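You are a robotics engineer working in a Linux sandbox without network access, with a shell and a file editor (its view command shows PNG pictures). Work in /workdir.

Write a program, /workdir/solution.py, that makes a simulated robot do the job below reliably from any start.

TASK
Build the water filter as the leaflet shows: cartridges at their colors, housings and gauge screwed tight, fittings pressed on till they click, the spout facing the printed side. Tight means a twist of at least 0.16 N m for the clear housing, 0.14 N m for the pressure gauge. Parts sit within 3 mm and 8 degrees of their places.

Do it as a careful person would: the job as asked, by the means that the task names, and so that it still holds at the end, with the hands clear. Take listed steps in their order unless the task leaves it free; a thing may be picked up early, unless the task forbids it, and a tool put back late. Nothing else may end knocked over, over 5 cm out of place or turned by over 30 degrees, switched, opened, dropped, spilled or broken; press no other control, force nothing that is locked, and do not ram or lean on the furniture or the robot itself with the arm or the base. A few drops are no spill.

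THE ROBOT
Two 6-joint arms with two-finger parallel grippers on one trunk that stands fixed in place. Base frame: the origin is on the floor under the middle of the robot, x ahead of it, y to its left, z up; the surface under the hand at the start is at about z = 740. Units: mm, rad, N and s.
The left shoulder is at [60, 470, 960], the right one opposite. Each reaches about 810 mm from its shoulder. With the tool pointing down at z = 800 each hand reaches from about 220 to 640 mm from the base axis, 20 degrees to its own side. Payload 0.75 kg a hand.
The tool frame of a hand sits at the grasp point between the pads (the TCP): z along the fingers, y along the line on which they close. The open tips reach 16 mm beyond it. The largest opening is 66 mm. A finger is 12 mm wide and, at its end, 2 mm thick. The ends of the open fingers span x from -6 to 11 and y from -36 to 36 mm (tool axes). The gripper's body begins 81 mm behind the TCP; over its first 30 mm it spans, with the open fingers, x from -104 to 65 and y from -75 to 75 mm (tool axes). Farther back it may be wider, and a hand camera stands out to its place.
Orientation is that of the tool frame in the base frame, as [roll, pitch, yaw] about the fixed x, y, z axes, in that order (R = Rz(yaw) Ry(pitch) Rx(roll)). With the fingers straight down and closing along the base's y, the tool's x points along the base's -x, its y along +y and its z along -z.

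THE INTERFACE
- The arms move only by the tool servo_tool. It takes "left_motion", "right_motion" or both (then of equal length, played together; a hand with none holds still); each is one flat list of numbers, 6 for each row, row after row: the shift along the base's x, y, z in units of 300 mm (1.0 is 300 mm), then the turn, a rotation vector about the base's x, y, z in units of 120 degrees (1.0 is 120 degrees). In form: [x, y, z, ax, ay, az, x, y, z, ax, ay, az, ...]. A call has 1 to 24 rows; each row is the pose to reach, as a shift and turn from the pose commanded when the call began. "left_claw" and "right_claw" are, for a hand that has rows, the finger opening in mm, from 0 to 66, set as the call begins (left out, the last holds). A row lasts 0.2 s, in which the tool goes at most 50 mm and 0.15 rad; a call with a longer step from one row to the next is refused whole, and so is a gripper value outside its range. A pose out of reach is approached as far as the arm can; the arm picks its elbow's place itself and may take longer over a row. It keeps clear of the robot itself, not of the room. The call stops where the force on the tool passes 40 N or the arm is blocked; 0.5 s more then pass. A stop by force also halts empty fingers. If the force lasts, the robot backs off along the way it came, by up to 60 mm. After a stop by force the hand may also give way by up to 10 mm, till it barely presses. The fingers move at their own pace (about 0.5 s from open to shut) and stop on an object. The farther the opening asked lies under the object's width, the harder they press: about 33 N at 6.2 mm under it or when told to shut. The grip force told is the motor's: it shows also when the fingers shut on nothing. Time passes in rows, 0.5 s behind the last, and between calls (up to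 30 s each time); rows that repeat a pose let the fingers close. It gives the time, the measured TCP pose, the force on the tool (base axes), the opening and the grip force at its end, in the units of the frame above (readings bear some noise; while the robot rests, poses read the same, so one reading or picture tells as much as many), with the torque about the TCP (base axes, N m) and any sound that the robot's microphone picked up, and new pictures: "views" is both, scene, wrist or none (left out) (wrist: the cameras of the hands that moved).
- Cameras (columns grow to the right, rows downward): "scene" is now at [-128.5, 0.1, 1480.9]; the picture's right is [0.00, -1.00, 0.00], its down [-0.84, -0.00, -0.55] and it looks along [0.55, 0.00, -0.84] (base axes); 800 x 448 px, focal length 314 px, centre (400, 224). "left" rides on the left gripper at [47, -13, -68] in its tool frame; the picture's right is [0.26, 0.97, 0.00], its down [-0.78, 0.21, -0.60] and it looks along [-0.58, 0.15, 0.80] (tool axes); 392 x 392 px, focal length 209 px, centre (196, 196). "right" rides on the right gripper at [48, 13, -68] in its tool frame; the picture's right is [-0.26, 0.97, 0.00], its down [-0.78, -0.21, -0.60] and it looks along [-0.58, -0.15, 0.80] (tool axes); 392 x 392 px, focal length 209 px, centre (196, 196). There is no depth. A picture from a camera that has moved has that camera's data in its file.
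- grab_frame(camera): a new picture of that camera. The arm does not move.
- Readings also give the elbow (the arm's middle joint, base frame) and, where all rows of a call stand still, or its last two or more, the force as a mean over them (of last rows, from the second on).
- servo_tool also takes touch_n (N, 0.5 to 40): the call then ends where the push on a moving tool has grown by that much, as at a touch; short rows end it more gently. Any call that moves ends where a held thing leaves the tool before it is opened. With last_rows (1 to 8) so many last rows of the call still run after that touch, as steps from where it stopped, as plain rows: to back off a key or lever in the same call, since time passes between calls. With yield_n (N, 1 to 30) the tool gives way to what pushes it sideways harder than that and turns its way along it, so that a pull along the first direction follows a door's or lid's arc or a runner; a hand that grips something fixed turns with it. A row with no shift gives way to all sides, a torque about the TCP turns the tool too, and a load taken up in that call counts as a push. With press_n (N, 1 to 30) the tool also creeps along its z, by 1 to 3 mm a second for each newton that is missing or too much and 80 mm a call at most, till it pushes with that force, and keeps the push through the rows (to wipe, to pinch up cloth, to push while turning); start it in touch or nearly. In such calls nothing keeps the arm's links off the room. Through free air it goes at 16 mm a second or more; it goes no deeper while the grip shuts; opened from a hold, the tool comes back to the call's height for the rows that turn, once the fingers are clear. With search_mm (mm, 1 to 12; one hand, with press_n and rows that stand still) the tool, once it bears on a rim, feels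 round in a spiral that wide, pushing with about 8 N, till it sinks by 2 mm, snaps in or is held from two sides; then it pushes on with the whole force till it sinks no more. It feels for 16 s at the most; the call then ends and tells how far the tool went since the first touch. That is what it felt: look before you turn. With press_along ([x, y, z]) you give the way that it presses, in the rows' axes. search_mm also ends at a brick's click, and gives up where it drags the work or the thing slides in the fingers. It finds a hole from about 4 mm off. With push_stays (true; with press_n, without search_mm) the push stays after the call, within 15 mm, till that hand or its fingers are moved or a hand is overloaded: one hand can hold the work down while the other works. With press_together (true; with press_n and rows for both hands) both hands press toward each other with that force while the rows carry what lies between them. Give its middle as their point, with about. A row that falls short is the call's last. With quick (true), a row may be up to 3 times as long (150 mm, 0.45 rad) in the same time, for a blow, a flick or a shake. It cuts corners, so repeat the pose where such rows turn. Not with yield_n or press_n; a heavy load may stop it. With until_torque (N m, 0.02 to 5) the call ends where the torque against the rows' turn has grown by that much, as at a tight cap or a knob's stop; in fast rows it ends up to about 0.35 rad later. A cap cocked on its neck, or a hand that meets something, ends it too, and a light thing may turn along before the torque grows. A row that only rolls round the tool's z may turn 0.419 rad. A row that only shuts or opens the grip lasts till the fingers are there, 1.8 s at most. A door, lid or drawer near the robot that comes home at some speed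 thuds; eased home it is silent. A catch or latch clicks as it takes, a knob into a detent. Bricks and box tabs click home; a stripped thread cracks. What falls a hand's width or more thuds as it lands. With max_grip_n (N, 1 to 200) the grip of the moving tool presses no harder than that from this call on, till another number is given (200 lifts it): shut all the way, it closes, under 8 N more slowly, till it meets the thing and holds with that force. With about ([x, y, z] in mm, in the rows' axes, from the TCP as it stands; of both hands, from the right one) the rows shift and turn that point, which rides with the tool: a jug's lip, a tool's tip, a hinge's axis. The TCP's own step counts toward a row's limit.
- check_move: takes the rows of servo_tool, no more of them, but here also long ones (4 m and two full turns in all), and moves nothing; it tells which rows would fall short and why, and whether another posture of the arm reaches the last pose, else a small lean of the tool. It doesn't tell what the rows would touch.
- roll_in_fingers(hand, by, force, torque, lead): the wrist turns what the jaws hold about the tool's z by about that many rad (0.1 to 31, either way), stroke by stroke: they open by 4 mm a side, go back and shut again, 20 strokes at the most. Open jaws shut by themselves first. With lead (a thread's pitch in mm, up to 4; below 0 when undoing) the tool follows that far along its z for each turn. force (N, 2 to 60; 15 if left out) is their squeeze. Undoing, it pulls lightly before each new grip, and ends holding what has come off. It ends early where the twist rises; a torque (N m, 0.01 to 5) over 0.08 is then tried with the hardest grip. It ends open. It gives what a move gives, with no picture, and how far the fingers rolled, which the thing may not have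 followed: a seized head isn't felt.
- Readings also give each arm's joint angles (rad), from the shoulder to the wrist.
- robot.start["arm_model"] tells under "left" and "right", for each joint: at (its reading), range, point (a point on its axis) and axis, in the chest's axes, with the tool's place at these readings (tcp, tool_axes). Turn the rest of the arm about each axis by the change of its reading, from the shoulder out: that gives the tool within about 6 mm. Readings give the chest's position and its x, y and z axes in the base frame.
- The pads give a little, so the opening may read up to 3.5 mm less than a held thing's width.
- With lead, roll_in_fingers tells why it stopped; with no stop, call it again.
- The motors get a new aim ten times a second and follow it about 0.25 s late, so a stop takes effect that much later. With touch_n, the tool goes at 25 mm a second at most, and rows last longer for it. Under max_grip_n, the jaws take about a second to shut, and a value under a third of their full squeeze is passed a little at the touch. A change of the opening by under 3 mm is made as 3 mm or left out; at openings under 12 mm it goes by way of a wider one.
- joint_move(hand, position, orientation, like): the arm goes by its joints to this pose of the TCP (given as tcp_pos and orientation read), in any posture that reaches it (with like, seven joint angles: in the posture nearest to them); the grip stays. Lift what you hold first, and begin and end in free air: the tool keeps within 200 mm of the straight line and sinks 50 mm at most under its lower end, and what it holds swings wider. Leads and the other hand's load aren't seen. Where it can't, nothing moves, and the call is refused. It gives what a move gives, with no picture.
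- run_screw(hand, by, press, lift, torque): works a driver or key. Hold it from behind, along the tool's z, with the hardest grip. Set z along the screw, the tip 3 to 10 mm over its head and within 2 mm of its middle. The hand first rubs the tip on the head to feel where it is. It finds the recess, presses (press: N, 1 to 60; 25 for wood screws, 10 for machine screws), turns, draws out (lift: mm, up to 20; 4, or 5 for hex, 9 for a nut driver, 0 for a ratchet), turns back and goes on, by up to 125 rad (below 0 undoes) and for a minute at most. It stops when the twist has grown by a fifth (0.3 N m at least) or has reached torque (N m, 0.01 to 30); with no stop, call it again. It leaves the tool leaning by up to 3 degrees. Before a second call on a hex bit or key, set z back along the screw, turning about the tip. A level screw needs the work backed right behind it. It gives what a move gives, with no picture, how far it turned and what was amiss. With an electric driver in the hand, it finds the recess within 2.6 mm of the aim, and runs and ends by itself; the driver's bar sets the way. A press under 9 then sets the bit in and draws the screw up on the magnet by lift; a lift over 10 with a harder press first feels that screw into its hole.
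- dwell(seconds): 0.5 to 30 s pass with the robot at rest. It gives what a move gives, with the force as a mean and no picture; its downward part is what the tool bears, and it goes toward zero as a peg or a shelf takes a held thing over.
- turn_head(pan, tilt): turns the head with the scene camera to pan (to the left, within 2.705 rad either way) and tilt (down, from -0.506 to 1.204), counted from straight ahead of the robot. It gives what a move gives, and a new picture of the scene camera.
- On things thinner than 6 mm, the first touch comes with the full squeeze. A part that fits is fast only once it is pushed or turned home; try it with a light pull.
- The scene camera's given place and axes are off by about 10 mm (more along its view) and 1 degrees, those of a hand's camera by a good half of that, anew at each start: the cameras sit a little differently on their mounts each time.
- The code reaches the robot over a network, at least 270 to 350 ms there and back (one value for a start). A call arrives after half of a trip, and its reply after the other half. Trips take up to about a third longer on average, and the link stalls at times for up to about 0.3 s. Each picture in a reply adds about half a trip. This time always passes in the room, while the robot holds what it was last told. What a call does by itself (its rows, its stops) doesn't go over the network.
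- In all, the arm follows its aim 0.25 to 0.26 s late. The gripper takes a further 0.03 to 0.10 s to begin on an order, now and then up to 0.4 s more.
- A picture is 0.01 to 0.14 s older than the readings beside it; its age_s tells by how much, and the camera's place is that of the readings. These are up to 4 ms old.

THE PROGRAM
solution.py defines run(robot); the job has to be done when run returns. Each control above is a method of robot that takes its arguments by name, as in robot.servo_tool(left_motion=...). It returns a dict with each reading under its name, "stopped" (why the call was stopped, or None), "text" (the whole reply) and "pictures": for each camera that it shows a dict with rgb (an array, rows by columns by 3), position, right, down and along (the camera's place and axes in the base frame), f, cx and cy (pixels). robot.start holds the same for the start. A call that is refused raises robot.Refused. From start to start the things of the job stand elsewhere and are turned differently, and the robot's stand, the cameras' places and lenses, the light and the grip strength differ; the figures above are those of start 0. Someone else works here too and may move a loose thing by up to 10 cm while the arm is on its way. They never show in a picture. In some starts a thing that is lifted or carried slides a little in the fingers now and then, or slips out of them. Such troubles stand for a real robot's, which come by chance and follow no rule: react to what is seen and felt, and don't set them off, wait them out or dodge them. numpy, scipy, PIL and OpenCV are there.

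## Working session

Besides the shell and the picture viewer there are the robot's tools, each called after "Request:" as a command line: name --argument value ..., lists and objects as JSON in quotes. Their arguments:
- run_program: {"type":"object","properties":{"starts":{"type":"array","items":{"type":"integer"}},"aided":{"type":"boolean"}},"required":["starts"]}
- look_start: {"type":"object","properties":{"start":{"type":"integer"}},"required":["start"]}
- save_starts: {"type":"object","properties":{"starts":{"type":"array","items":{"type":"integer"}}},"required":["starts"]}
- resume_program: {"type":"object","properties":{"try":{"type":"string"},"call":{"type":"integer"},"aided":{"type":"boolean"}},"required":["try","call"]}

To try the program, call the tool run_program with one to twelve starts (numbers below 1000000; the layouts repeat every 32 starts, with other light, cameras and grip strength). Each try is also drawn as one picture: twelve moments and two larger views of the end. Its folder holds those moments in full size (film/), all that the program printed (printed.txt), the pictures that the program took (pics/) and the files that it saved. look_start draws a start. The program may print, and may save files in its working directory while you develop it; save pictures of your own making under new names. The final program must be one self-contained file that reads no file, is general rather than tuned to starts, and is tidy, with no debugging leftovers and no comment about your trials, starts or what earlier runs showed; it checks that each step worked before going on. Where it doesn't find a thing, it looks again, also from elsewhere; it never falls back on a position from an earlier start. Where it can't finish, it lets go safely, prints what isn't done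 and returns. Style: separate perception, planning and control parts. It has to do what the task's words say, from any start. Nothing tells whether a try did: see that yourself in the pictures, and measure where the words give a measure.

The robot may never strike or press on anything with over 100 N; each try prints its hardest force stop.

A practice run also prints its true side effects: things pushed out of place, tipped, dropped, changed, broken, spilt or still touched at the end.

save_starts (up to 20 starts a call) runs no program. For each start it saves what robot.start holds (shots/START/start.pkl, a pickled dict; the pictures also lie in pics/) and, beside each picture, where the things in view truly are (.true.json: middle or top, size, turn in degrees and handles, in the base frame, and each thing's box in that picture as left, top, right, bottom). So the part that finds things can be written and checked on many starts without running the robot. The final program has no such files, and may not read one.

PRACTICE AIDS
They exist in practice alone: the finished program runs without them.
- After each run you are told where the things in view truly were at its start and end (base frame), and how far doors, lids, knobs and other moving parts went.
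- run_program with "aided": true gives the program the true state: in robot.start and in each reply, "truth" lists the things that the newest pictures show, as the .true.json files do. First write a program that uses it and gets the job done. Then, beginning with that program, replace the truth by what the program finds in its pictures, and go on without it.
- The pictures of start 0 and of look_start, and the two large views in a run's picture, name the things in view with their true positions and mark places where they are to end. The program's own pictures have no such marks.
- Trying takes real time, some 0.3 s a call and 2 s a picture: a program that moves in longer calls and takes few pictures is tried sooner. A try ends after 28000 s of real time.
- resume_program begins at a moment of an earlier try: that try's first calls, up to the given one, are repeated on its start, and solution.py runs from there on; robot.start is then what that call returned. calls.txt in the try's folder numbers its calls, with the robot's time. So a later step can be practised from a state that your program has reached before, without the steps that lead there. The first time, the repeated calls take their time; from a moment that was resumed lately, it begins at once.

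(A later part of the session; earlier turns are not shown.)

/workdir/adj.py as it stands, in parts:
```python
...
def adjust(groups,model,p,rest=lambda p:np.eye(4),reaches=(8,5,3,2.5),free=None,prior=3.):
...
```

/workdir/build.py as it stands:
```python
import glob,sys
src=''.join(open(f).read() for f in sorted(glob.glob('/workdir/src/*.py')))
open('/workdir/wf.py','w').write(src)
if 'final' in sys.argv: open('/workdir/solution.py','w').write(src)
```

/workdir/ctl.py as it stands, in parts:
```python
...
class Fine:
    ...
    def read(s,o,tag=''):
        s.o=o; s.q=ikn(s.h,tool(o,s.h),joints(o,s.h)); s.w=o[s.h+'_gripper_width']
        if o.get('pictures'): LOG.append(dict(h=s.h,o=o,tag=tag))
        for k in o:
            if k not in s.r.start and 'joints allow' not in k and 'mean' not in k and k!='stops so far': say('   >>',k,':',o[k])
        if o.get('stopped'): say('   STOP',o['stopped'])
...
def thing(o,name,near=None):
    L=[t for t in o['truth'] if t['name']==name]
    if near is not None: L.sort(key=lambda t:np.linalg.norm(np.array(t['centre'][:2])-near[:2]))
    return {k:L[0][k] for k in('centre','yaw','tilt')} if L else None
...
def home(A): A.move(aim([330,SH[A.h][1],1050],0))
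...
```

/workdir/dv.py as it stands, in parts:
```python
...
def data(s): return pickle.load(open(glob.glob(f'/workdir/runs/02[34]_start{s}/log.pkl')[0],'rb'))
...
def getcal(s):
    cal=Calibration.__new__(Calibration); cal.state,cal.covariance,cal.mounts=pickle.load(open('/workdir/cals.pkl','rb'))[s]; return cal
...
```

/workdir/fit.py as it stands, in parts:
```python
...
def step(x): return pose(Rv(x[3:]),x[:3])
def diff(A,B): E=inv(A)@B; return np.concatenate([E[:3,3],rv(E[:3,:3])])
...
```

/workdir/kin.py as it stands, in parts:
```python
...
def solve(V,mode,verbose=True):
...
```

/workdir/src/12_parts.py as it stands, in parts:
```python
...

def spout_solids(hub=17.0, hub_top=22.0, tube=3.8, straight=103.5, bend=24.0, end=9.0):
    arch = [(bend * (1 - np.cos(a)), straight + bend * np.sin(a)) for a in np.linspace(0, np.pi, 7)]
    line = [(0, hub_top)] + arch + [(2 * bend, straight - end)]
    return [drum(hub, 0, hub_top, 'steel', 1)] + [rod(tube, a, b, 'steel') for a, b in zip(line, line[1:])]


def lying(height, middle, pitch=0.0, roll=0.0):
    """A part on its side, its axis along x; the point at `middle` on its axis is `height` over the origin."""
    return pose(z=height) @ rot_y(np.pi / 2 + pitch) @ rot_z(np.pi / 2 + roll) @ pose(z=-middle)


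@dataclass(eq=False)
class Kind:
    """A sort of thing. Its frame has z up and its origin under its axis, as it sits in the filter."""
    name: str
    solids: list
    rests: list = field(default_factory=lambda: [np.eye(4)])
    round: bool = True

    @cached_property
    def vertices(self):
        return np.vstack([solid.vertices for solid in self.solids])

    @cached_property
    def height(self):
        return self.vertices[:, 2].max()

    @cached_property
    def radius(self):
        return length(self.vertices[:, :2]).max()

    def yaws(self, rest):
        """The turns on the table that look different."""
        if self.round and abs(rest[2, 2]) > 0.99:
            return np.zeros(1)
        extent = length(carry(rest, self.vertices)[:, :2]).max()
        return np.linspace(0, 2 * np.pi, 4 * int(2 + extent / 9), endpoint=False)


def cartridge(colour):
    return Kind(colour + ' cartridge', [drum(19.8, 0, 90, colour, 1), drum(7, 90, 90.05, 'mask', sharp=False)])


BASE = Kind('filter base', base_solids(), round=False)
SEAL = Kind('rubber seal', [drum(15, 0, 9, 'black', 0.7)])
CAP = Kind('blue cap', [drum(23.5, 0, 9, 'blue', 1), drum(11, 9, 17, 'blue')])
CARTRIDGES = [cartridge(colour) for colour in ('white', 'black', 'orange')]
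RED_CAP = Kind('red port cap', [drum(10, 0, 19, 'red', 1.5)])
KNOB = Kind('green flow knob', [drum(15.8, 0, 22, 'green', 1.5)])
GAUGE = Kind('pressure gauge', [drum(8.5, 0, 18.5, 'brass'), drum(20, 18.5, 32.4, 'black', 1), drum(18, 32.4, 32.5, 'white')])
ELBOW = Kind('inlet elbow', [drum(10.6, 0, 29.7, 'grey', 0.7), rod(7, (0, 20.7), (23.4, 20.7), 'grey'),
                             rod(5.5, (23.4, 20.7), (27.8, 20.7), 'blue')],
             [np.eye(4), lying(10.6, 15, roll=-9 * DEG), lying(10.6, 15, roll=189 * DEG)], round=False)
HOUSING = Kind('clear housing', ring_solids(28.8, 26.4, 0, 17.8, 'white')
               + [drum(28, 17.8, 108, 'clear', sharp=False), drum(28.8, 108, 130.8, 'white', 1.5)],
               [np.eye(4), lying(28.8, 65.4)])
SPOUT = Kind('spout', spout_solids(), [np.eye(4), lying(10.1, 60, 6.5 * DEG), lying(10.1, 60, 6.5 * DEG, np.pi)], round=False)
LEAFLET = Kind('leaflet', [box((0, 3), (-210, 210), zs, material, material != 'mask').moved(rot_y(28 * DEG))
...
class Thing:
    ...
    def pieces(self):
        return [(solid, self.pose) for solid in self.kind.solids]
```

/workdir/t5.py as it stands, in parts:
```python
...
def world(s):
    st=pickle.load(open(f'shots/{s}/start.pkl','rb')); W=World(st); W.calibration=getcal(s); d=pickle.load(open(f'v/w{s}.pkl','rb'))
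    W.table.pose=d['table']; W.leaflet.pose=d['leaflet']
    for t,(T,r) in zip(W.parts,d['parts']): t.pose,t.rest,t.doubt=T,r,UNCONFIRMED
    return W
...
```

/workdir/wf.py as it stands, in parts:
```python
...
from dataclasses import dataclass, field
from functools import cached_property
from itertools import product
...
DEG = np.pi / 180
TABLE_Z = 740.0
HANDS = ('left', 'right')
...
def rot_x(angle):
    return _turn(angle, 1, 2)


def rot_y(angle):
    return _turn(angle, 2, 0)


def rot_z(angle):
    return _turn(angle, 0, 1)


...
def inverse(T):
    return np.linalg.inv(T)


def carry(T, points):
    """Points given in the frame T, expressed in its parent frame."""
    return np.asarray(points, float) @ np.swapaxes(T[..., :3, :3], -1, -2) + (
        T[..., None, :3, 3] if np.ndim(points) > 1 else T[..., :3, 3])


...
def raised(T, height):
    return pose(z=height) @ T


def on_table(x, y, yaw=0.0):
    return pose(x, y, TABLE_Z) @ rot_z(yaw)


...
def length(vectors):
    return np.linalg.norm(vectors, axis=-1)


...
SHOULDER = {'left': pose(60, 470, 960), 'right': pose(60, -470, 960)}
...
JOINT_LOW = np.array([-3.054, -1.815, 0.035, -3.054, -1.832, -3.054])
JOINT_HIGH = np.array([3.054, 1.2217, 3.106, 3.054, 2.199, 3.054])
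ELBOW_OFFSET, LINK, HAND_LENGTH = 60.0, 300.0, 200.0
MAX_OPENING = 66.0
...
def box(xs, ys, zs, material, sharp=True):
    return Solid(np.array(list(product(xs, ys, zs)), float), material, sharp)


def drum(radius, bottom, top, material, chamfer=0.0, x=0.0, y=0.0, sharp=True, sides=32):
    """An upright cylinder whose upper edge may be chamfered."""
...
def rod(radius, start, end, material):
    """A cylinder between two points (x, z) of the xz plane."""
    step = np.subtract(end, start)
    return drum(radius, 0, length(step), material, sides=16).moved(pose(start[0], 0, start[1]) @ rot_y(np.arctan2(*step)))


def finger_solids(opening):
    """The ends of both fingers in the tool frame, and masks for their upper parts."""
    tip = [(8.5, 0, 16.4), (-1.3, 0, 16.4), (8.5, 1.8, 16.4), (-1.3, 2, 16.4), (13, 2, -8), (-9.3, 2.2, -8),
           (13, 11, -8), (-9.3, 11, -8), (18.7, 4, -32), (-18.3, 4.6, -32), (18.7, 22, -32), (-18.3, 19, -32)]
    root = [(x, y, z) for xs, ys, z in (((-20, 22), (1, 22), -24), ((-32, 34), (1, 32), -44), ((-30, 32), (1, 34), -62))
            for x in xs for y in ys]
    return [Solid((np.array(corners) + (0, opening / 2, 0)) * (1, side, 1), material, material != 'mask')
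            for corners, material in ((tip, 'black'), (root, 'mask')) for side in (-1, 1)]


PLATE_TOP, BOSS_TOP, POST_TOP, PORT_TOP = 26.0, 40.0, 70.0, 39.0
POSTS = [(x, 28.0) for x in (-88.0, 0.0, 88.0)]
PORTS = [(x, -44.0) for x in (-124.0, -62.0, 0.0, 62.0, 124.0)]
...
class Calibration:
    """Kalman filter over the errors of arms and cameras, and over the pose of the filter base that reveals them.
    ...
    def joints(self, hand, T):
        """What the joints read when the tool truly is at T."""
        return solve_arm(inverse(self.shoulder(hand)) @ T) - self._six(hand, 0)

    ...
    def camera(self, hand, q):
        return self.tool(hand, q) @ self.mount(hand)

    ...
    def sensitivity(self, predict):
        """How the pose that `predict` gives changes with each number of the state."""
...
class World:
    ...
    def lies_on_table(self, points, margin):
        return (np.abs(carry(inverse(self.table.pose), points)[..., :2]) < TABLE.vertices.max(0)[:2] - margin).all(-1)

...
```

View /workdir/v/a.png

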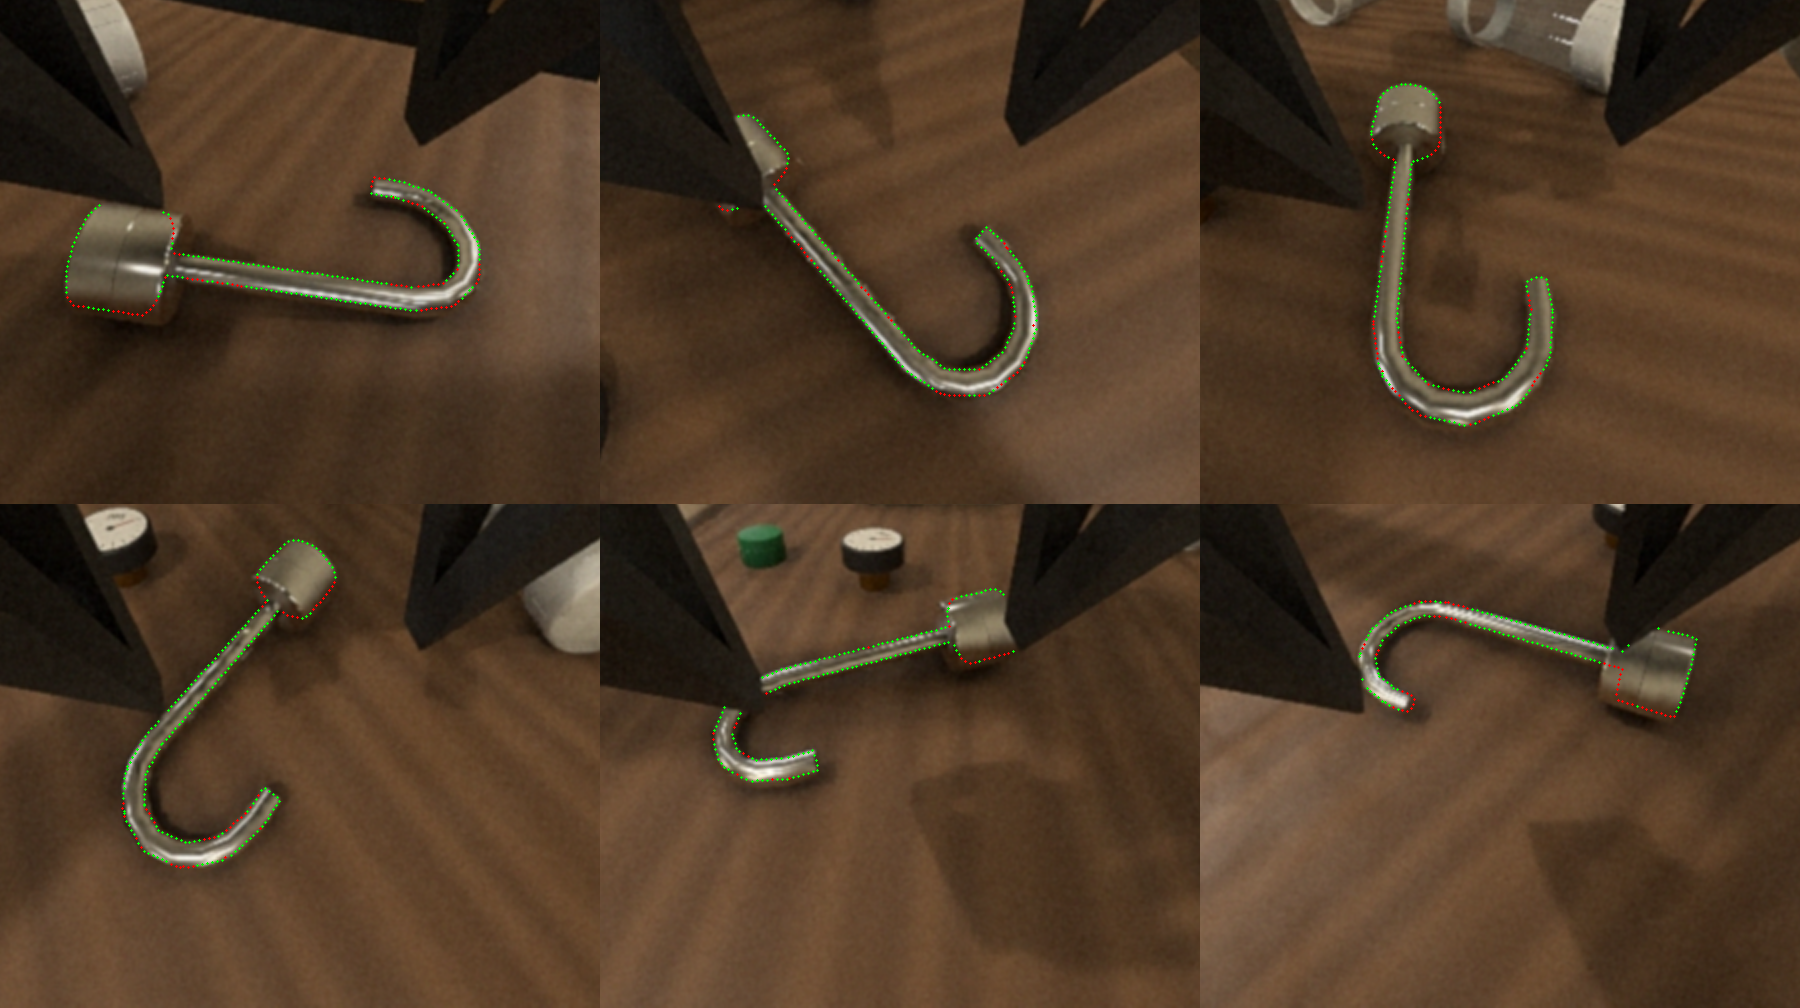

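```bash
cd /workdir
python3 - <<'EOF'
s=open('/workdir/src/12_parts.py').read()
a=s.index("def spout_solids"); b=s.index("def lying")
s=s[:a]+'''def spout_solids(hub=16.0, hub_top=23.0, tube=3.5, straight=103.5, bend=24.0, end=9.5):
    arch = [(bend * (1 - np.cos(a)), straight + bend * np.sin(a)) for a in np.linspace(0, np.pi, 7)]
    line = [(0, hub_top)] + arch + [(2 * bend, straight - end)]
    return [drum(hub, 0, hub_top, 'steel', 1)] + [rod(tube, a, b, 'steel') for a, b in zip(line, line[1:])]


'''+s[b:]
s=s.replace("lying(10.1, 60, 6.5 * DEG), lying(10.1, 60, 6.5 * DEG, np.pi)","lying(13, 60, 6.5 * DEG), lying(13, 60, 6.5 * DEG, np.pi)")
s=s.replace('''    @cached_property
    def height(self):''','''    @cached_property
    def skin(self):
        return surface_points(self.solids, 10)

    @cached_property
    def height(self):''')
s=s.replace('''    def yaws(self, rest):''','''    def alike(self, T, count=24):
        """All poses that put this sort of thing into the same space as T does."""
        return T[..., None, :, :] @ rot_z(np.linspace(0, 2 * np.pi, count if self.round else 1, endpoint=False))

    def yaws(self, rest):''')
s+='''

@dataclass(eq=False)
class Place:
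    """Where a part belongs on the base: heights of its lower end when it meets the base and when it is home."""
    kind: Kind
    xy: tuple
    entry: float
    seat: float
    release: float
    finish: str = ''
    yaw: float = 0.0
    name: str = ''
    part: Thing = None
    done: bool = False

    def pose(self, base, z):
        return base @ pose(*self.xy, z) @ rot_z(self.yaw)


def leaflet_steps():
    """The places in the order of the leaflet."""
    stages = list(zip(POSTS, CARTRIDGES, ('sediment', 'carbon', 'mineral')))
    return ([Place(ELBOW, PORTS[0], PORT_TOP, PLATE_TOP, 31, 'press', np.pi),
             Place(RED_CAP, PORTS[2], PORT_TOP, PLATE_TOP, 31, 'press'),
             Place(KNOB, PORTS[3], PORT_TOP, PLATE_TOP, 31, 'press'),
             Place(GAUGE, PORTS[1], PORT_TOP, PLATE_TOP, 33, 'screw')]
            + [Place(SEAL, post, POST_TOP, BOSS_TOP, 50, name=name) for post, _, name in stages]
            + [Place(kind, post, POST_TOP, 49, 53) for post, kind, _ in stages]
            + [Place(CAP, post, 139, 133.5, 135, name=name) for post, _, name in stages]
            + [Place(HOUSING, post, 143, PLATE_TOP, 38, 'screw', name=name) for post, _, name in stages]
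            + [Place(SPOUT, PORTS[4], PORT_TOP, PLATE_TOP, 29, 'press', -np.pi / 2)])
'''
open('/workdir/src/12_parts.py','w').write(s)
s=open('/workdir/src/10_models.py').read()
s=s.replace('''def finger_solids(opening):''','''def surface_points(solids, gap):
    """Points all over the solids, about `gap` apart; corners come first."""
    points = [solid.vertices for solid in solids]
    for solid in solids:
        for corners in solid.vertices[ConvexHull(solid.vertices).simplices]:
            n = int(np.ptp(corners, axis=0).max() / gap * 1.5) + 1
            points.append(np.array([(i, j, n - i - j) for i in range(n + 1) for j in range(n + 1 - i)]) @ corners / n)
    points = np.vstack(points)
    return points[np.unique(np.round(points / gap), axis=0, return_index=True)[1]]


def finger_solids(opening):''')
s=s.replace('''PLATE_TOP, BOSS_TOP''','''HAND_BODY = [box((-36, 30), (-78, 78), (-110, -70), 'mask'), box((34, 66), (-28, 28), (-98, -68), 'mask'),
             box((-114, -36), (-24, 24), (-150, -92), 'mask'), drum(38, -245, -110, 'mask', sides=8)]
PAD = np.array([3.6, 0, 11.0])
FINGERTIP = np.array([3.6, 0, 16.4])

PLATE_TOP, BOSS_TOP''')
open('/workdir/src/10_models.py','w').write(s)
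EOF
cat > src/30_space.py <<'EOF'


# ======================================================================================== planning

BODY_POINTS = surface_points(HAND_BODY, 20)
ROBOT_BULK = [(box((-300, 190), (-700, 700), (765, 838), 'mask'), np.eye(4))] + [
    (drum(105, -130, 60, 'mask'), SHOULDER[hand]) for hand in HANDS]


@cache
def finger_points(opening):
    tips, roots = finger_solids(opening)[:2], finger_solids(opening)[2:]
    return np.vstack([tips[0].vertices[:4], tips[1].vertices[:4], surface_points(tips, 8), surface_points(roots, 16)])


class Relief:
    """Height map of everything that the hands must keep off."""
    CELL, CORNER, SHAPE = 2.0, np.array([-100.0, -950.0]), (650, 950)

    def __init__(self, pieces):
        self.heights = np.zeros(self.SHAPE, np.float32)
        self._grown = {}
        for solid, T in [*pieces, *ROBOT_BULK]:
            cells = self.cells(carry(T, solid.vertices))
            low = cells.min(0)
            inside = np.zeros(cells.max(0) - low + 1, np.uint8)
            cv2.fillConvexPoly(inside, cv2.convexHull((cells - low)[:, ::-1].astype(np.int32)), 1)
            cells = np.argwhere(inside) + low
            planes = solid.planes @ inverse(T)
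            roofs = planes[planes[:, 2] > 0.25]
            tops = (-(roofs[:, 3] + (cells * self.CELL + self.CORNER) @ roofs[:, :2].T) / roofs[:, 2]).min(1)
            np.maximum.at(self.heights, tuple(cells.T), tops)

    def cells(self, points):
        return np.rint((points[..., :2] - self.CORNER) / self.CELL).astype(np.int32).clip(0, np.subtract(self.SHAPE, 1))

    def grown(self, margin):
        if margin not in self._grown:
            disc = cv2.getStructuringElement(cv2.MORPH_ELLIPSE, (2 * int(margin / self.CELL) + 1,) * 2)
            self._grown[margin] = cv2.dilate(self.heights, disc) + min(margin, 25)
        return self._grown[margin]

    def clear(self, points, margin, floor=0.0):
        """Whether all points (last but one axis) keep the margin from things, and `floor` from the table."""
        cells = self.cells(points)
        return (points[..., 2] > np.maximum(self.grown(margin)[cells[..., 0], cells[..., 1]], TABLE_Z + floor)).all(-1)

    def room(self, T, opening):
        """For each tool pose: 0 if the hand would touch, 1 if it just fits, up to 3 if it has plenty of room."""
        grades = np.zeros(len(T), int)
        for first in range(0, len(T), 500):
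            batch = T[first:first + 500].astype(np.float32)
            fingers, body = carry(batch, finger_points(round(opening))), carry(batch, BODY_POINTS)
            fits = self.clear(fingers, 2.5, 1.2) & self.clear(body, 8, 6)
            grades[first:first + 500] = fits * (1 + self.clear(fingers, 8) * 1 + self.clear(body, 22, 14))
        return grades


def posture_cost(q):
    """How poorly the arm works in these postures; infinite beyond its limits and near its singular ones."""
    elbow, wrist = q[..., 2], q[..., 4]
    usable = ((q > JOINT_LOW + 0.1) & (q < JOINT_HIGH - 0.1)).all(-1) & (elbow > 0.48) & (elbow < 2.75) & (wrist > 0.35)
    cost = (3 * (0.95 - elbow).clip(0) ** 2 + 2 * (0.7 - wrist).clip(0) ** 2 + (wrist - 1.7).clip(0)
            + 0.2 * q[..., 3] ** 2 + 0.02 * q[..., 5] ** 2)
    return np.where(usable, cost, np.inf)


def lean(T):
    """The angle between the fingers and straight down."""
    return np.arccos((-T[..., 2, 2]).clip(-1, 1))


@dataclass(eq=False)
class Grasp:
    """A way to hold a part: the tool's pose in the part's frame, and whether it serves to put the part in place."""
    tool: np.ndarray
    width: float
    opening: float
    force: float
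    final: bool


def pinches(kind, site, width, tilts, final=(-20, 45), floor=None, force=200.0, spare=8.0):
    """Grasps that close along the y axis of `site` and tilt about it. `floor` is a surface under the fingertips."""
    grasps = []
    for tilt in tilts:
        reach = 5.4 * np.cos(tilt * DEG) + 4.9 * abs(np.sin(tilt * DEG))
        rise = 0 if floor is None else max(0, floor + 1.8 + reach - site[2, 3])
        tool = site @ pose(z=rise) @ rot_y(np.pi - tilt * DEG) @ pose(*-PAD)
        points = np.c_[carry(inverse(tool), kind.skin), np.ones(len(kind.skin))]
        if all((points @ solid.planes.T).max(1).min() > 5 for solid in HAND_BODY):
            grasps.append(Grasp(tool, width, min(width + 2 * spare, MAX_OPENING), force,
                                final is not None and final[0] <= tilt <= final[1]))
    return grasps


@cache
def grasps_of(kind):
    upright, any_tilt, sides = range(-30, 61, 10), range(-130, 131, 10), (0, np.pi)
    if kind is SEAL:
        return pinches(kind, pose(z=5), 30, upright, floor=0, force=5)
    if kind is CAP:
        return pinches(kind, pose(z=13), 22, upright, floor=9)
    if kind is HOUSING:
        return pinches(kind, pose(z=119), 57.6, any_tilt, (-5, 25))
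    if kind is BASE:
        return [grasp for post in POSTS for turn in np.arange(0, 360, 15) * DEG
                for grasp in pinches(kind, pose(*post, 35) @ rot_z(turn), 46, range(0, 51, 10), floor=PLATE_TOP + 1.5)]
    if kind is ELBOW:
        return [grasp for side in sides for grasp in
                pinches(kind, pose(z=20.7) @ rot_z(side), 21.2, upright)
                + pinches(kind, pose(z=14.8) @ rot_z(side + 9 * DEG) @ rot_x(np.pi / 2), 29.7, range(0, 360, 15), None)
                + pinches(kind, pose(z=14.8) @ rot_z(side - 9 * DEG) @ rot_x(np.pi / 2), 29.7, range(0, 360, 15), None)
                + [grasp for roll in (-9 * DEG, 9 * DEG) for grasp in
                   pinches(kind, rot_z(roll) @ pose(8.6, 0, 20.7) @ rot_z(side + np.pi / 2), 38.4, any_tilt, None)]]
    if kind is SPOUT:
        return [grasp for side in sides for grasp in
                pinches(kind, pose(z=92) @ rot_z(side), 8, range(-20, 41, 10), (-10, 30), spare=12)
                + [grasp for turn in (-20 * DEG, 0, 20 * DEG) for grasp in
                   pinches(kind, pose(z=14) @ rot_z(side + np.pi / 2 + turn), 34, any_tilt, None, spare=11)]]
    height = {GAUGE: 26, RED_CAP: 12, KNOB: 14}.get(kind, 72)
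    return pinches(kind, pose(z=height), 2 * kind.radius, upright if len(kind.rests) == 1 else any_tilt)
EOF
cat > src/32_planner.py <<'EOF'


@dataclass
class Move:
    """One pick and place: the part's poses (among those alike) at both ends."""
    hand: str
    grasp: Grasp
    source: np.ndarray
    target: np.ndarray
    rest: int
    cost: float

    @property
    def final(self):
        return self.rest is None


class Planner:
    """Chooses hands, grasps, resting spots and ways."""
    REGRASP_COST = 2.5

    def __init__(self, world):
        self.world, self.calibration = world, world.calibration

    def relief(self, *without):
        return Relief(self.world.pieces(without))

    def pose_costs(self, hand, T, opening, relief, rise=25.0, lean_weight=1.0):
        """The cost of working with the tool at each pose, which is entered from `rise` above."""
        flat = T.reshape(-1, 4, 4)
        costs = np.where(lean(flat) < 95 * DEG, lean_weight * (lean(flat) / 0.8) ** 2 + (flat[:, 2, 1] / 0.4) ** 2, np.inf)
        for height in (0, rise):
            alive = np.flatnonzero(np.isfinite(costs))
            costs[alive] += posture_cost(self.calibration.joints(hand, raised(flat[alive], height))) / 2
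        alive = np.flatnonzero(np.isfinite(costs))
        costs[alive] += np.array([np.inf, 1.2, 0.5, 0])[relief.room(flat[alive], opening)]
        return costs.reshape(T.shape[:-2])

    def grasp_costs(self, kind, poses, relief, **options):
        """Costs for part poses of any shape, with two more axes: hand and grasp."""
        return np.stack([np.stack([self.pose_costs(hand, poses @ grasp.tool, grasp.opening, relief, **options)
                                   for grasp in grasps_of(kind)], -1) for hand in HANDS], -2)

    def free_spots(self, kind, rest, relief, keep_off):
        """Spots on the table with room for a part at any turn, and the cost of their crowding."""
        size = length(carry(kind.rests[rest], kind.vertices)[:, :2]).max()
        grid = np.array([(x, y, TABLE_Z + 1) for x in range(250, 680, 15) for y in range(-600, 601, 15)], float)
        gaps = cv2.distanceTransform((relief.heights == 0).astype(np.uint8), cv2.DIST_L2, 5) * relief.CELL
        gaps = gaps[tuple(relief.cells(grid).T)] - size
        good = self.world.lies_on_table(grid, size + 30) & (gaps > 22)
        if keep_off is not None:
            good &= base_gaps(keep_off, grid).min(0) > size + 25
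        spots = []
        for k in sorted(np.flatnonzero(good), key=lambda k: -gaps[k]):
            if all(length(grid[k] - grid[other]) > 0.25 * abs(grid[k, 1]) + 35 for other in spots):
                spots.append(k)
        return on_table(*grid[spots, :2].T), (1 - gaps[spots] / 70).clip(0)

    def transfer(self, thing, place, postures, keep_off=None):
        """The first move of the cheapest way to get a part to its place, by way of the table where that is better.

        With `keep_off` (poses of the base) the part is to be put down out of their way instead.
        """
        kind, grasps, relief = thing.kind, grasps_of(thing.kind), self.relief(thing)
        sources = kind.alike(thing.pose)
        picks = self.grasp_costs(kind, sources, relief)
        for h, hand in enumerate(HANDS):
            q = self.calibration.joints(hand, sources[:, None] @ np.array([grasp.tool for grasp in grasps]))
            picks[:, h] += 0.05 * np.nan_to_num(np.abs(q - postures[hand])[..., 3:].sum(-1))
        seats = kind.alike(place.pose(self.calibration.base if keep_off is None else keep_off[-1], place.release))
        inserts = self.grasp_costs(kind, seats, relief if keep_off is None else Relief([]), lean_weight=4.0,
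                                   rise=place.entry - place.release + 20)
        inserts[..., [not grasp.final for grasp in grasps]] = np.inf
        options = [(inserts, seats, None)] * (keep_off is None)
        onward, tables = inserts.min(0), {}
        for rest in range(len(kind.rests)):
            if (picks + onward).min() < self.REGRASP_COST and keep_off is None:
                break
            spots, crowding = self.free_spots(kind, rest, relief, keep_off)
            turns = rot_z(np.linspace(0, 2 * np.pi, 1 if rest == 0 and kind.round else 18, endpoint=False))
            states = kind.alike(spots[:, None] @ turns @ kind.rests[rest], 24 if rest == 0 else 2)
            tables[rest] = states, self.grasp_costs(kind, states, relief) + crowding.reshape(-1, 1, 1, 1, 1)
            for table_rest, (states, costs) in [*tables.items()][:1] * (rest == 0) + [(rest, tables[rest])]:
                if len(states):
                    worth = (costs + onward).min((2, 3, 4), keepdims=True).clip(0, 40)
                    puts = (costs + worth + self.REGRASP_COST).reshape(-1, *onward.shape)
                    options.append((puts, states.reshape(-1, 4, 4), table_rest))
                    onward = np.minimum(onward, puts.min(0))
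            if (picks + onward).min() < 14:
                break
        best = None
        for ends, targets, rest in options:
            totals = picks.min(0) + ends.min(0)
            h, g = np.unravel_index(totals.argmin(), totals.shape)
            if totals[h, g] < (np.inf if best is None else best.cost):
                best = Move(HANDS[h], grasps[g], sources[picks[:, h, g].argmin()], targets[ends[:, h, g].argmin()], rest,
                            totals[h, g])
        return best

    def best_pose(self, poses, opening, relief, hands=HANDS, **options):
        """The hand and the tool pose that suit best, or None."""
        costs = np.array([self.pose_costs(hand, poses, opening, relief, **options) for hand in hands])
        h, k = np.unravel_index(costs.argmin(), costs.shape)
        return (hands[h], poses[k]) if np.isfinite(costs[h, k]) else None

    # ---- ways

    def lifted(self, hand, q, height, radius):
        """Postures from q straight up by `height`, drawn in where the arm would get too stretched, then to `radius`."""
        T, shoulder = self.calibration.tool(hand, q), self.calibration.shoulder(hand)[:3, 3]
        wrist = T[:3, 3] - HAND_LENGTH * T[:3, 2] - shoulder
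        rises = np.r_[np.arange(12, min(height, 40), 12), np.arange(45, height, 30), height]
        radii = np.minimum(length(wrist[:2]), np.sqrt(max(597, length(wrist)) ** 2 - (wrist[2] + rises) ** 2))
        rises, radii = np.r_[rises, height], np.r_[radii, min(radii[-1], radius)]
        shifts = np.outer(radii / length(wrist[:2]) - 1, wrist[:2])
        return np.vstack([q, self.calibration.joints(hand, pose(*shifts.T, rises) @ T)])

    def route(self, hand, start, goal, relief, opening, load=None):
        """Postures that lead from start to goal over all things; `load` are points of a held part (tool frame)."""
        points = np.vstack([finger_points(round(opening)), BODY_POINTS] + ([] if load is None else [load]))
        lowest = [carry(self.calibration.tool(hand, q), points)[:, 2].min() for q in (start, goal)]
        for margin, radius, cruise in product((25, 12), (600, 430, 300), TABLE_Z + np.arange(30, 280, 30)):
            up, down = (self.lifted(hand, q, max(cruise - z, 0), radius) for q, z in zip((start, goal), lowest))
            across = np.linspace(up[-1], down[-1], 30)
            if not ((across > JOINT_LOW) & (across < JOINT_HIGH)).all() or np.vstack([up, down])[:, 4].min() < 0.25:
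                continue
            ends = np.vstack([np.linspace(way[-2], way[-1], 8) for way in (up, down)])
            if (relief.clear(carry(self.calibration.tool(hand, across), points), margin, margin).all()
                    and relief.clear(carry(self.calibration.tool(hand, ends), points), margin / 2).all()):
                way = np.vstack([up, up[-1:], down[-1:], down[::-1]])
                return way[np.r_[True, length(np.diff(way, axis=0)) > 1e-4]][1:]
        return None

    def lookout(self, hand, work, thing, relief):
        """A posture near the working pose from which the hand's camera sees the thing well."""
        best, mount = (0.0, None), self.calibration.mount(hand)
        points = carry(thing.pose, thing.kind.skin)
        for back, rise in product((55, 90, 130), (0, 25, 50, 90)):
            T = raised(work @ pose(z=-back), rise)
            q = self.calibration.joints(hand, T)
            seen = carry(inverse(T @ mount), points)
            above = carry(T, finger_points(MAX_OPENING))[:, 2].min() > points[:, 2].max() + 12
            if above and np.isfinite(posture_cost(q)) and relief.room(T[None], MAX_OPENING)[0] > 1:
                score = np.mean((np.abs(seen[:, :2]) < 0.85 * seen[:, 2:]).all(1)) + 1 - (back + rise) / 600
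                best = max(best, (score, q), key=lambda item: item[0])
        return best[1]

    def viewpoints(self, hand, point, relief, distances=(260, 420), count=1200):
        """Safe postures, high over the table, from which the hand's camera looks at a point."""
        dice, mount = np.random.default_rng(1), self.calibration.mount(hand)
        offset = point - SHOULDER[hand][:3, 3]
        T = (rot_z(np.arctan2(offset[1], offset[0]) + dice.uniform(-1, 1, count))
             @ rot_y(np.pi - dice.uniform(0, 0.9, count)) @ rot_z(dice.uniform(-2.8, 2.8, count)))
        sight = carry(T @ mount, (0, 0.22, 1)) - (T @ mount)[:, :3, 3]
        T = pose(*(point - sight * dice.uniform(*distances, (count, 1)) - (T @ mount)[:, :3, 3]).T) @ T
        q = self.calibration.joints(hand, T)
        points = carry(T, np.vstack([finger_points(MAX_OPENING), BODY_POINTS])[::3])
        return q[(posture_cost(q) < 1.5) & (sight[:, 2] < -0.65) & relief.clear(points, 40, 165)]

    def calibration_postures(self, hand, relief, count):
        """Views of the base that together tell most about the arm's errors."""
        candidates = self.viewpoints(hand, carry(self.calibration.base, (0, 0, PLATE_TOP)), relief)[:120]
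        weights = [self.calibration.sensitivity(lambda: self.calibration.camera(hand, q)) / np.repeat((0.5, 0.003), 3)[:, None]
                   for q in candidates]
        covariance, chosen = np.diag(Calibration.PRIOR ** 2), []
        for _ in range(min(count, len(candidates))):
            k = np.argmax([np.linalg.det(np.eye(6) + A @ covariance @ A.T) for A in weights])
            A = weights[k]
            covariance = covariance - covariance @ A.T @ np.linalg.solve(np.eye(6) + A @ covariance @ A.T, A @ covariance)
            chosen.append(candidates[k])
        return sorted(chosen, key=lambda q: q[5])

    # ---- where the base should stand

    def base_costs(self, bases, places):
        """How hard the open steps would be with the base at each of these poses."""
        total = np.zeros(len(bases))
        for place in places:
            at = carry(bases, (*place.xy, 0))
            sources = [thing.pose[:2, 3] for thing in self.world.parts if thing.kind is place.kind and thing.pose is not None]
            upright = {HOUSING: 520, SPOUT: 535}.get(place.kind, 545)
            limit = upright + {HOUSING: 42, GAUGE: 25, SPOUT: 90}.get(place.kind, 130)
            costs = []
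            for hand in HANDS:
                shoulder = SHOULDER[hand][:2, 3]
                reach = length(at[:, :2] - shoulder)
                relay = np.mean([np.clip((length(source - shoulder) - 580) / 60, 0, 2.5) for source in sources] or [0])
                costs.append(((reach - upright + 15).clip(0) / 60) ** 2 + relay * (1 if len(place.kind.rests) == 1 else 0.4)
                             + (reach > limit) * (15 + (reach - limit) / 10))
            total += np.min(costs, 0) + ((290 - at[:, 0]).clip(0) / 20) ** 2
            total += ((110 - np.abs(carry(inverse(self.world.leaflet.pose), at)[:, 0])).clip(0) / 40) ** 2
        return total

    def base_shift(self, places):
        """A better place to drag the base to: (poses on the way, parts that are in the way), best first."""
        base, shifts = self.calibration.base, np.arange(-260, 261, 20.0)
        steps = np.array(list(product(shifts, shifts, np.arange(-90, 91, 10) * DEG)))
        pivot = carry(base, (*POSTS[1], 0))

        def dragged(step):
            return pose(*pivot) @ pose(step[..., 0], step[..., 1]) @ rot_z(step[..., 2]) @ pose(*-pivot) @ base

        gains = self.base_costs(base[None], places) - self.base_costs(dragged(steps), places) - (
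            2.5 + length(steps[:, :2]) / 100 + 1.5 * np.abs(steps[:, 2]))
        corners = carry(dragged(steps), [(x, y, 0) for x in (-150, 150) for y in (-68, 68)])
        gains[~(self.world.lies_on_table(corners, 12) & (corners[..., 0] > 215)).all(1)] = 0
        things = [thing for thing in self.world.parts if thing.pose is not None and not any(
            place.part is thing for place in places)] + [self.world.leaflet]
        skins = [carry(thing.pose, thing.kind.skin) for thing in things]
        skins = [skin[skin[:, 2] < skin[:, 2].min() + 80][:, :3] for skin in skins]
        skins = [skin[np.unique(np.round(skin[:, :2] / 10), axis=0, return_index=True)[1]] for skin in skins]
        firsts = np.cumsum([0] + [len(skin) for skin in skins[:-1]])
        points = np.vstack(skins)
        needed = np.minimum(base_gaps(base[None], points)[0] - 3, 18)
        ranked = []
        for k in np.argsort(-gains)[:2500]:
            if gains[k] <= max([0] + sorted(item[0] for item in ranked)[-30:-29]):
                break
            way = dragged(steps[k] * np.linspace(0, 1, 9)[:, None])
            hit = np.add.reduceat((base_gaps(way, points) < needed).any(0), firsts) > 0
            blockers = [thing for thing, flag in zip(things, hit) if flag]
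            if not hit[-1] and gains[k] > 3 * len(blockers):
                ranked.append((gains[k] - 3 * len(blockers), way, blockers))
        return [item[1:] for item in sorted(ranked, key=lambda item: -item[0])[:30]]

    def base_grasp(self, way, without=()):
        """The hand and grasp to drag the base along these poses, or None."""
        grasps = grasps_of(BASE)
        tools = np.array([grasp.tool for grasp in grasps])
        off_centre = np.abs(carry(tools, PAD)[:, 0]) > 40
        here, around = self.relief(*without), self.relief(BASE, *without)
        costs = np.array([self.pose_costs(hand, way[0] @ tools, MAX_OPENING, here) + 6 * off_centre for hand in HANDS])
        for h, hand in enumerate(HANDS):
            alive = np.flatnonzero(np.isfinite(costs[h]))
            poses = way[::2, None] @ tools[alive]
            costs[h, alive] += self.pose_costs(hand, poses, MAX_OPENING, around).mean(0)
            costs[h, alive[(np.abs(np.diff(self.calibration.joints(hand, poses), axis=0)) > 1).any((0, 2))]] = np.inf
        h, g = np.unravel_index(costs.argmin(), costs.shape)
        return (HANDS[h], grasps[g]) if np.isfinite(costs[h, g]) else None


def base_gaps(bases, points):
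    """Distances of points from the base plate, for each of its poses."""
    beyond = np.abs(carry(inverse(bases), points)[..., :2]) - (150, 68)
    return length(beyond.clip(0)) + beyond.max(-1).clip(None, 0)
EOF
sed -i 's/from functools import cached_property/from functools import cache, cached_property/' src/00_geometry.py
(python3 t4.py 0 1 2 3 4 5 6 > v/o1.txt &  sleep 1; python3 t4.py 10 13 7 8 9 11 12 > v/o2.txt; wait); cat v/o1.txt v/o2.txt | cut -c1-110
```

```text
Traceback (most recent call last):
  File "/workdir/t4.py", line 1, in <module>
    from dv import *
  File "/workdir/dv.py", line 3, in <module>
    from wf import *
  File "/workdir/wf.py", line 245
    + [drum(23, HAND_BODY = [box((-36, 30), (-78, 78), (-110, -70), 'mask'), box((34, 66), (-28, 28), (-98, -68), 'mask'),
                            ^^^^^^^^^^^^^^^^^^^^^^^^^^^^^^^^^^^^^^^^^^^^^^^^^^^^^^^^^^^^^^^^^^^^^^^^^^^^^^^^^^^^^^^^^^^^^^
SyntaxError: invalid syntax. Perhaps you forgot a comma?
Traceback (most recent call last):
  File "/workdir/t4.py", line 1, in <module>
    from dv import *
  File "/workdir/dv.py", line 3, in <module>
    from wf import *
  File "/workdir/wf.py", line 245
    + [drum(23, HAND_BODY = [box((-36, 30), (-78, 78), (-110, -70), 'mask'), box((34, 66), (-28, 28), (-98, -68), 'mask'),
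                            ^^^^^^^^^^^^^^^^^^^^^^^^^^^^^^^^^^^^^^^^^^^^^^^^^^^^^^^^^^^^^^^^^^^^^^^^^^^^^^^^^^^^^^^^^^^^^^
SyntaxError: invalid syntax. Perhaps you forgot a comma?
```

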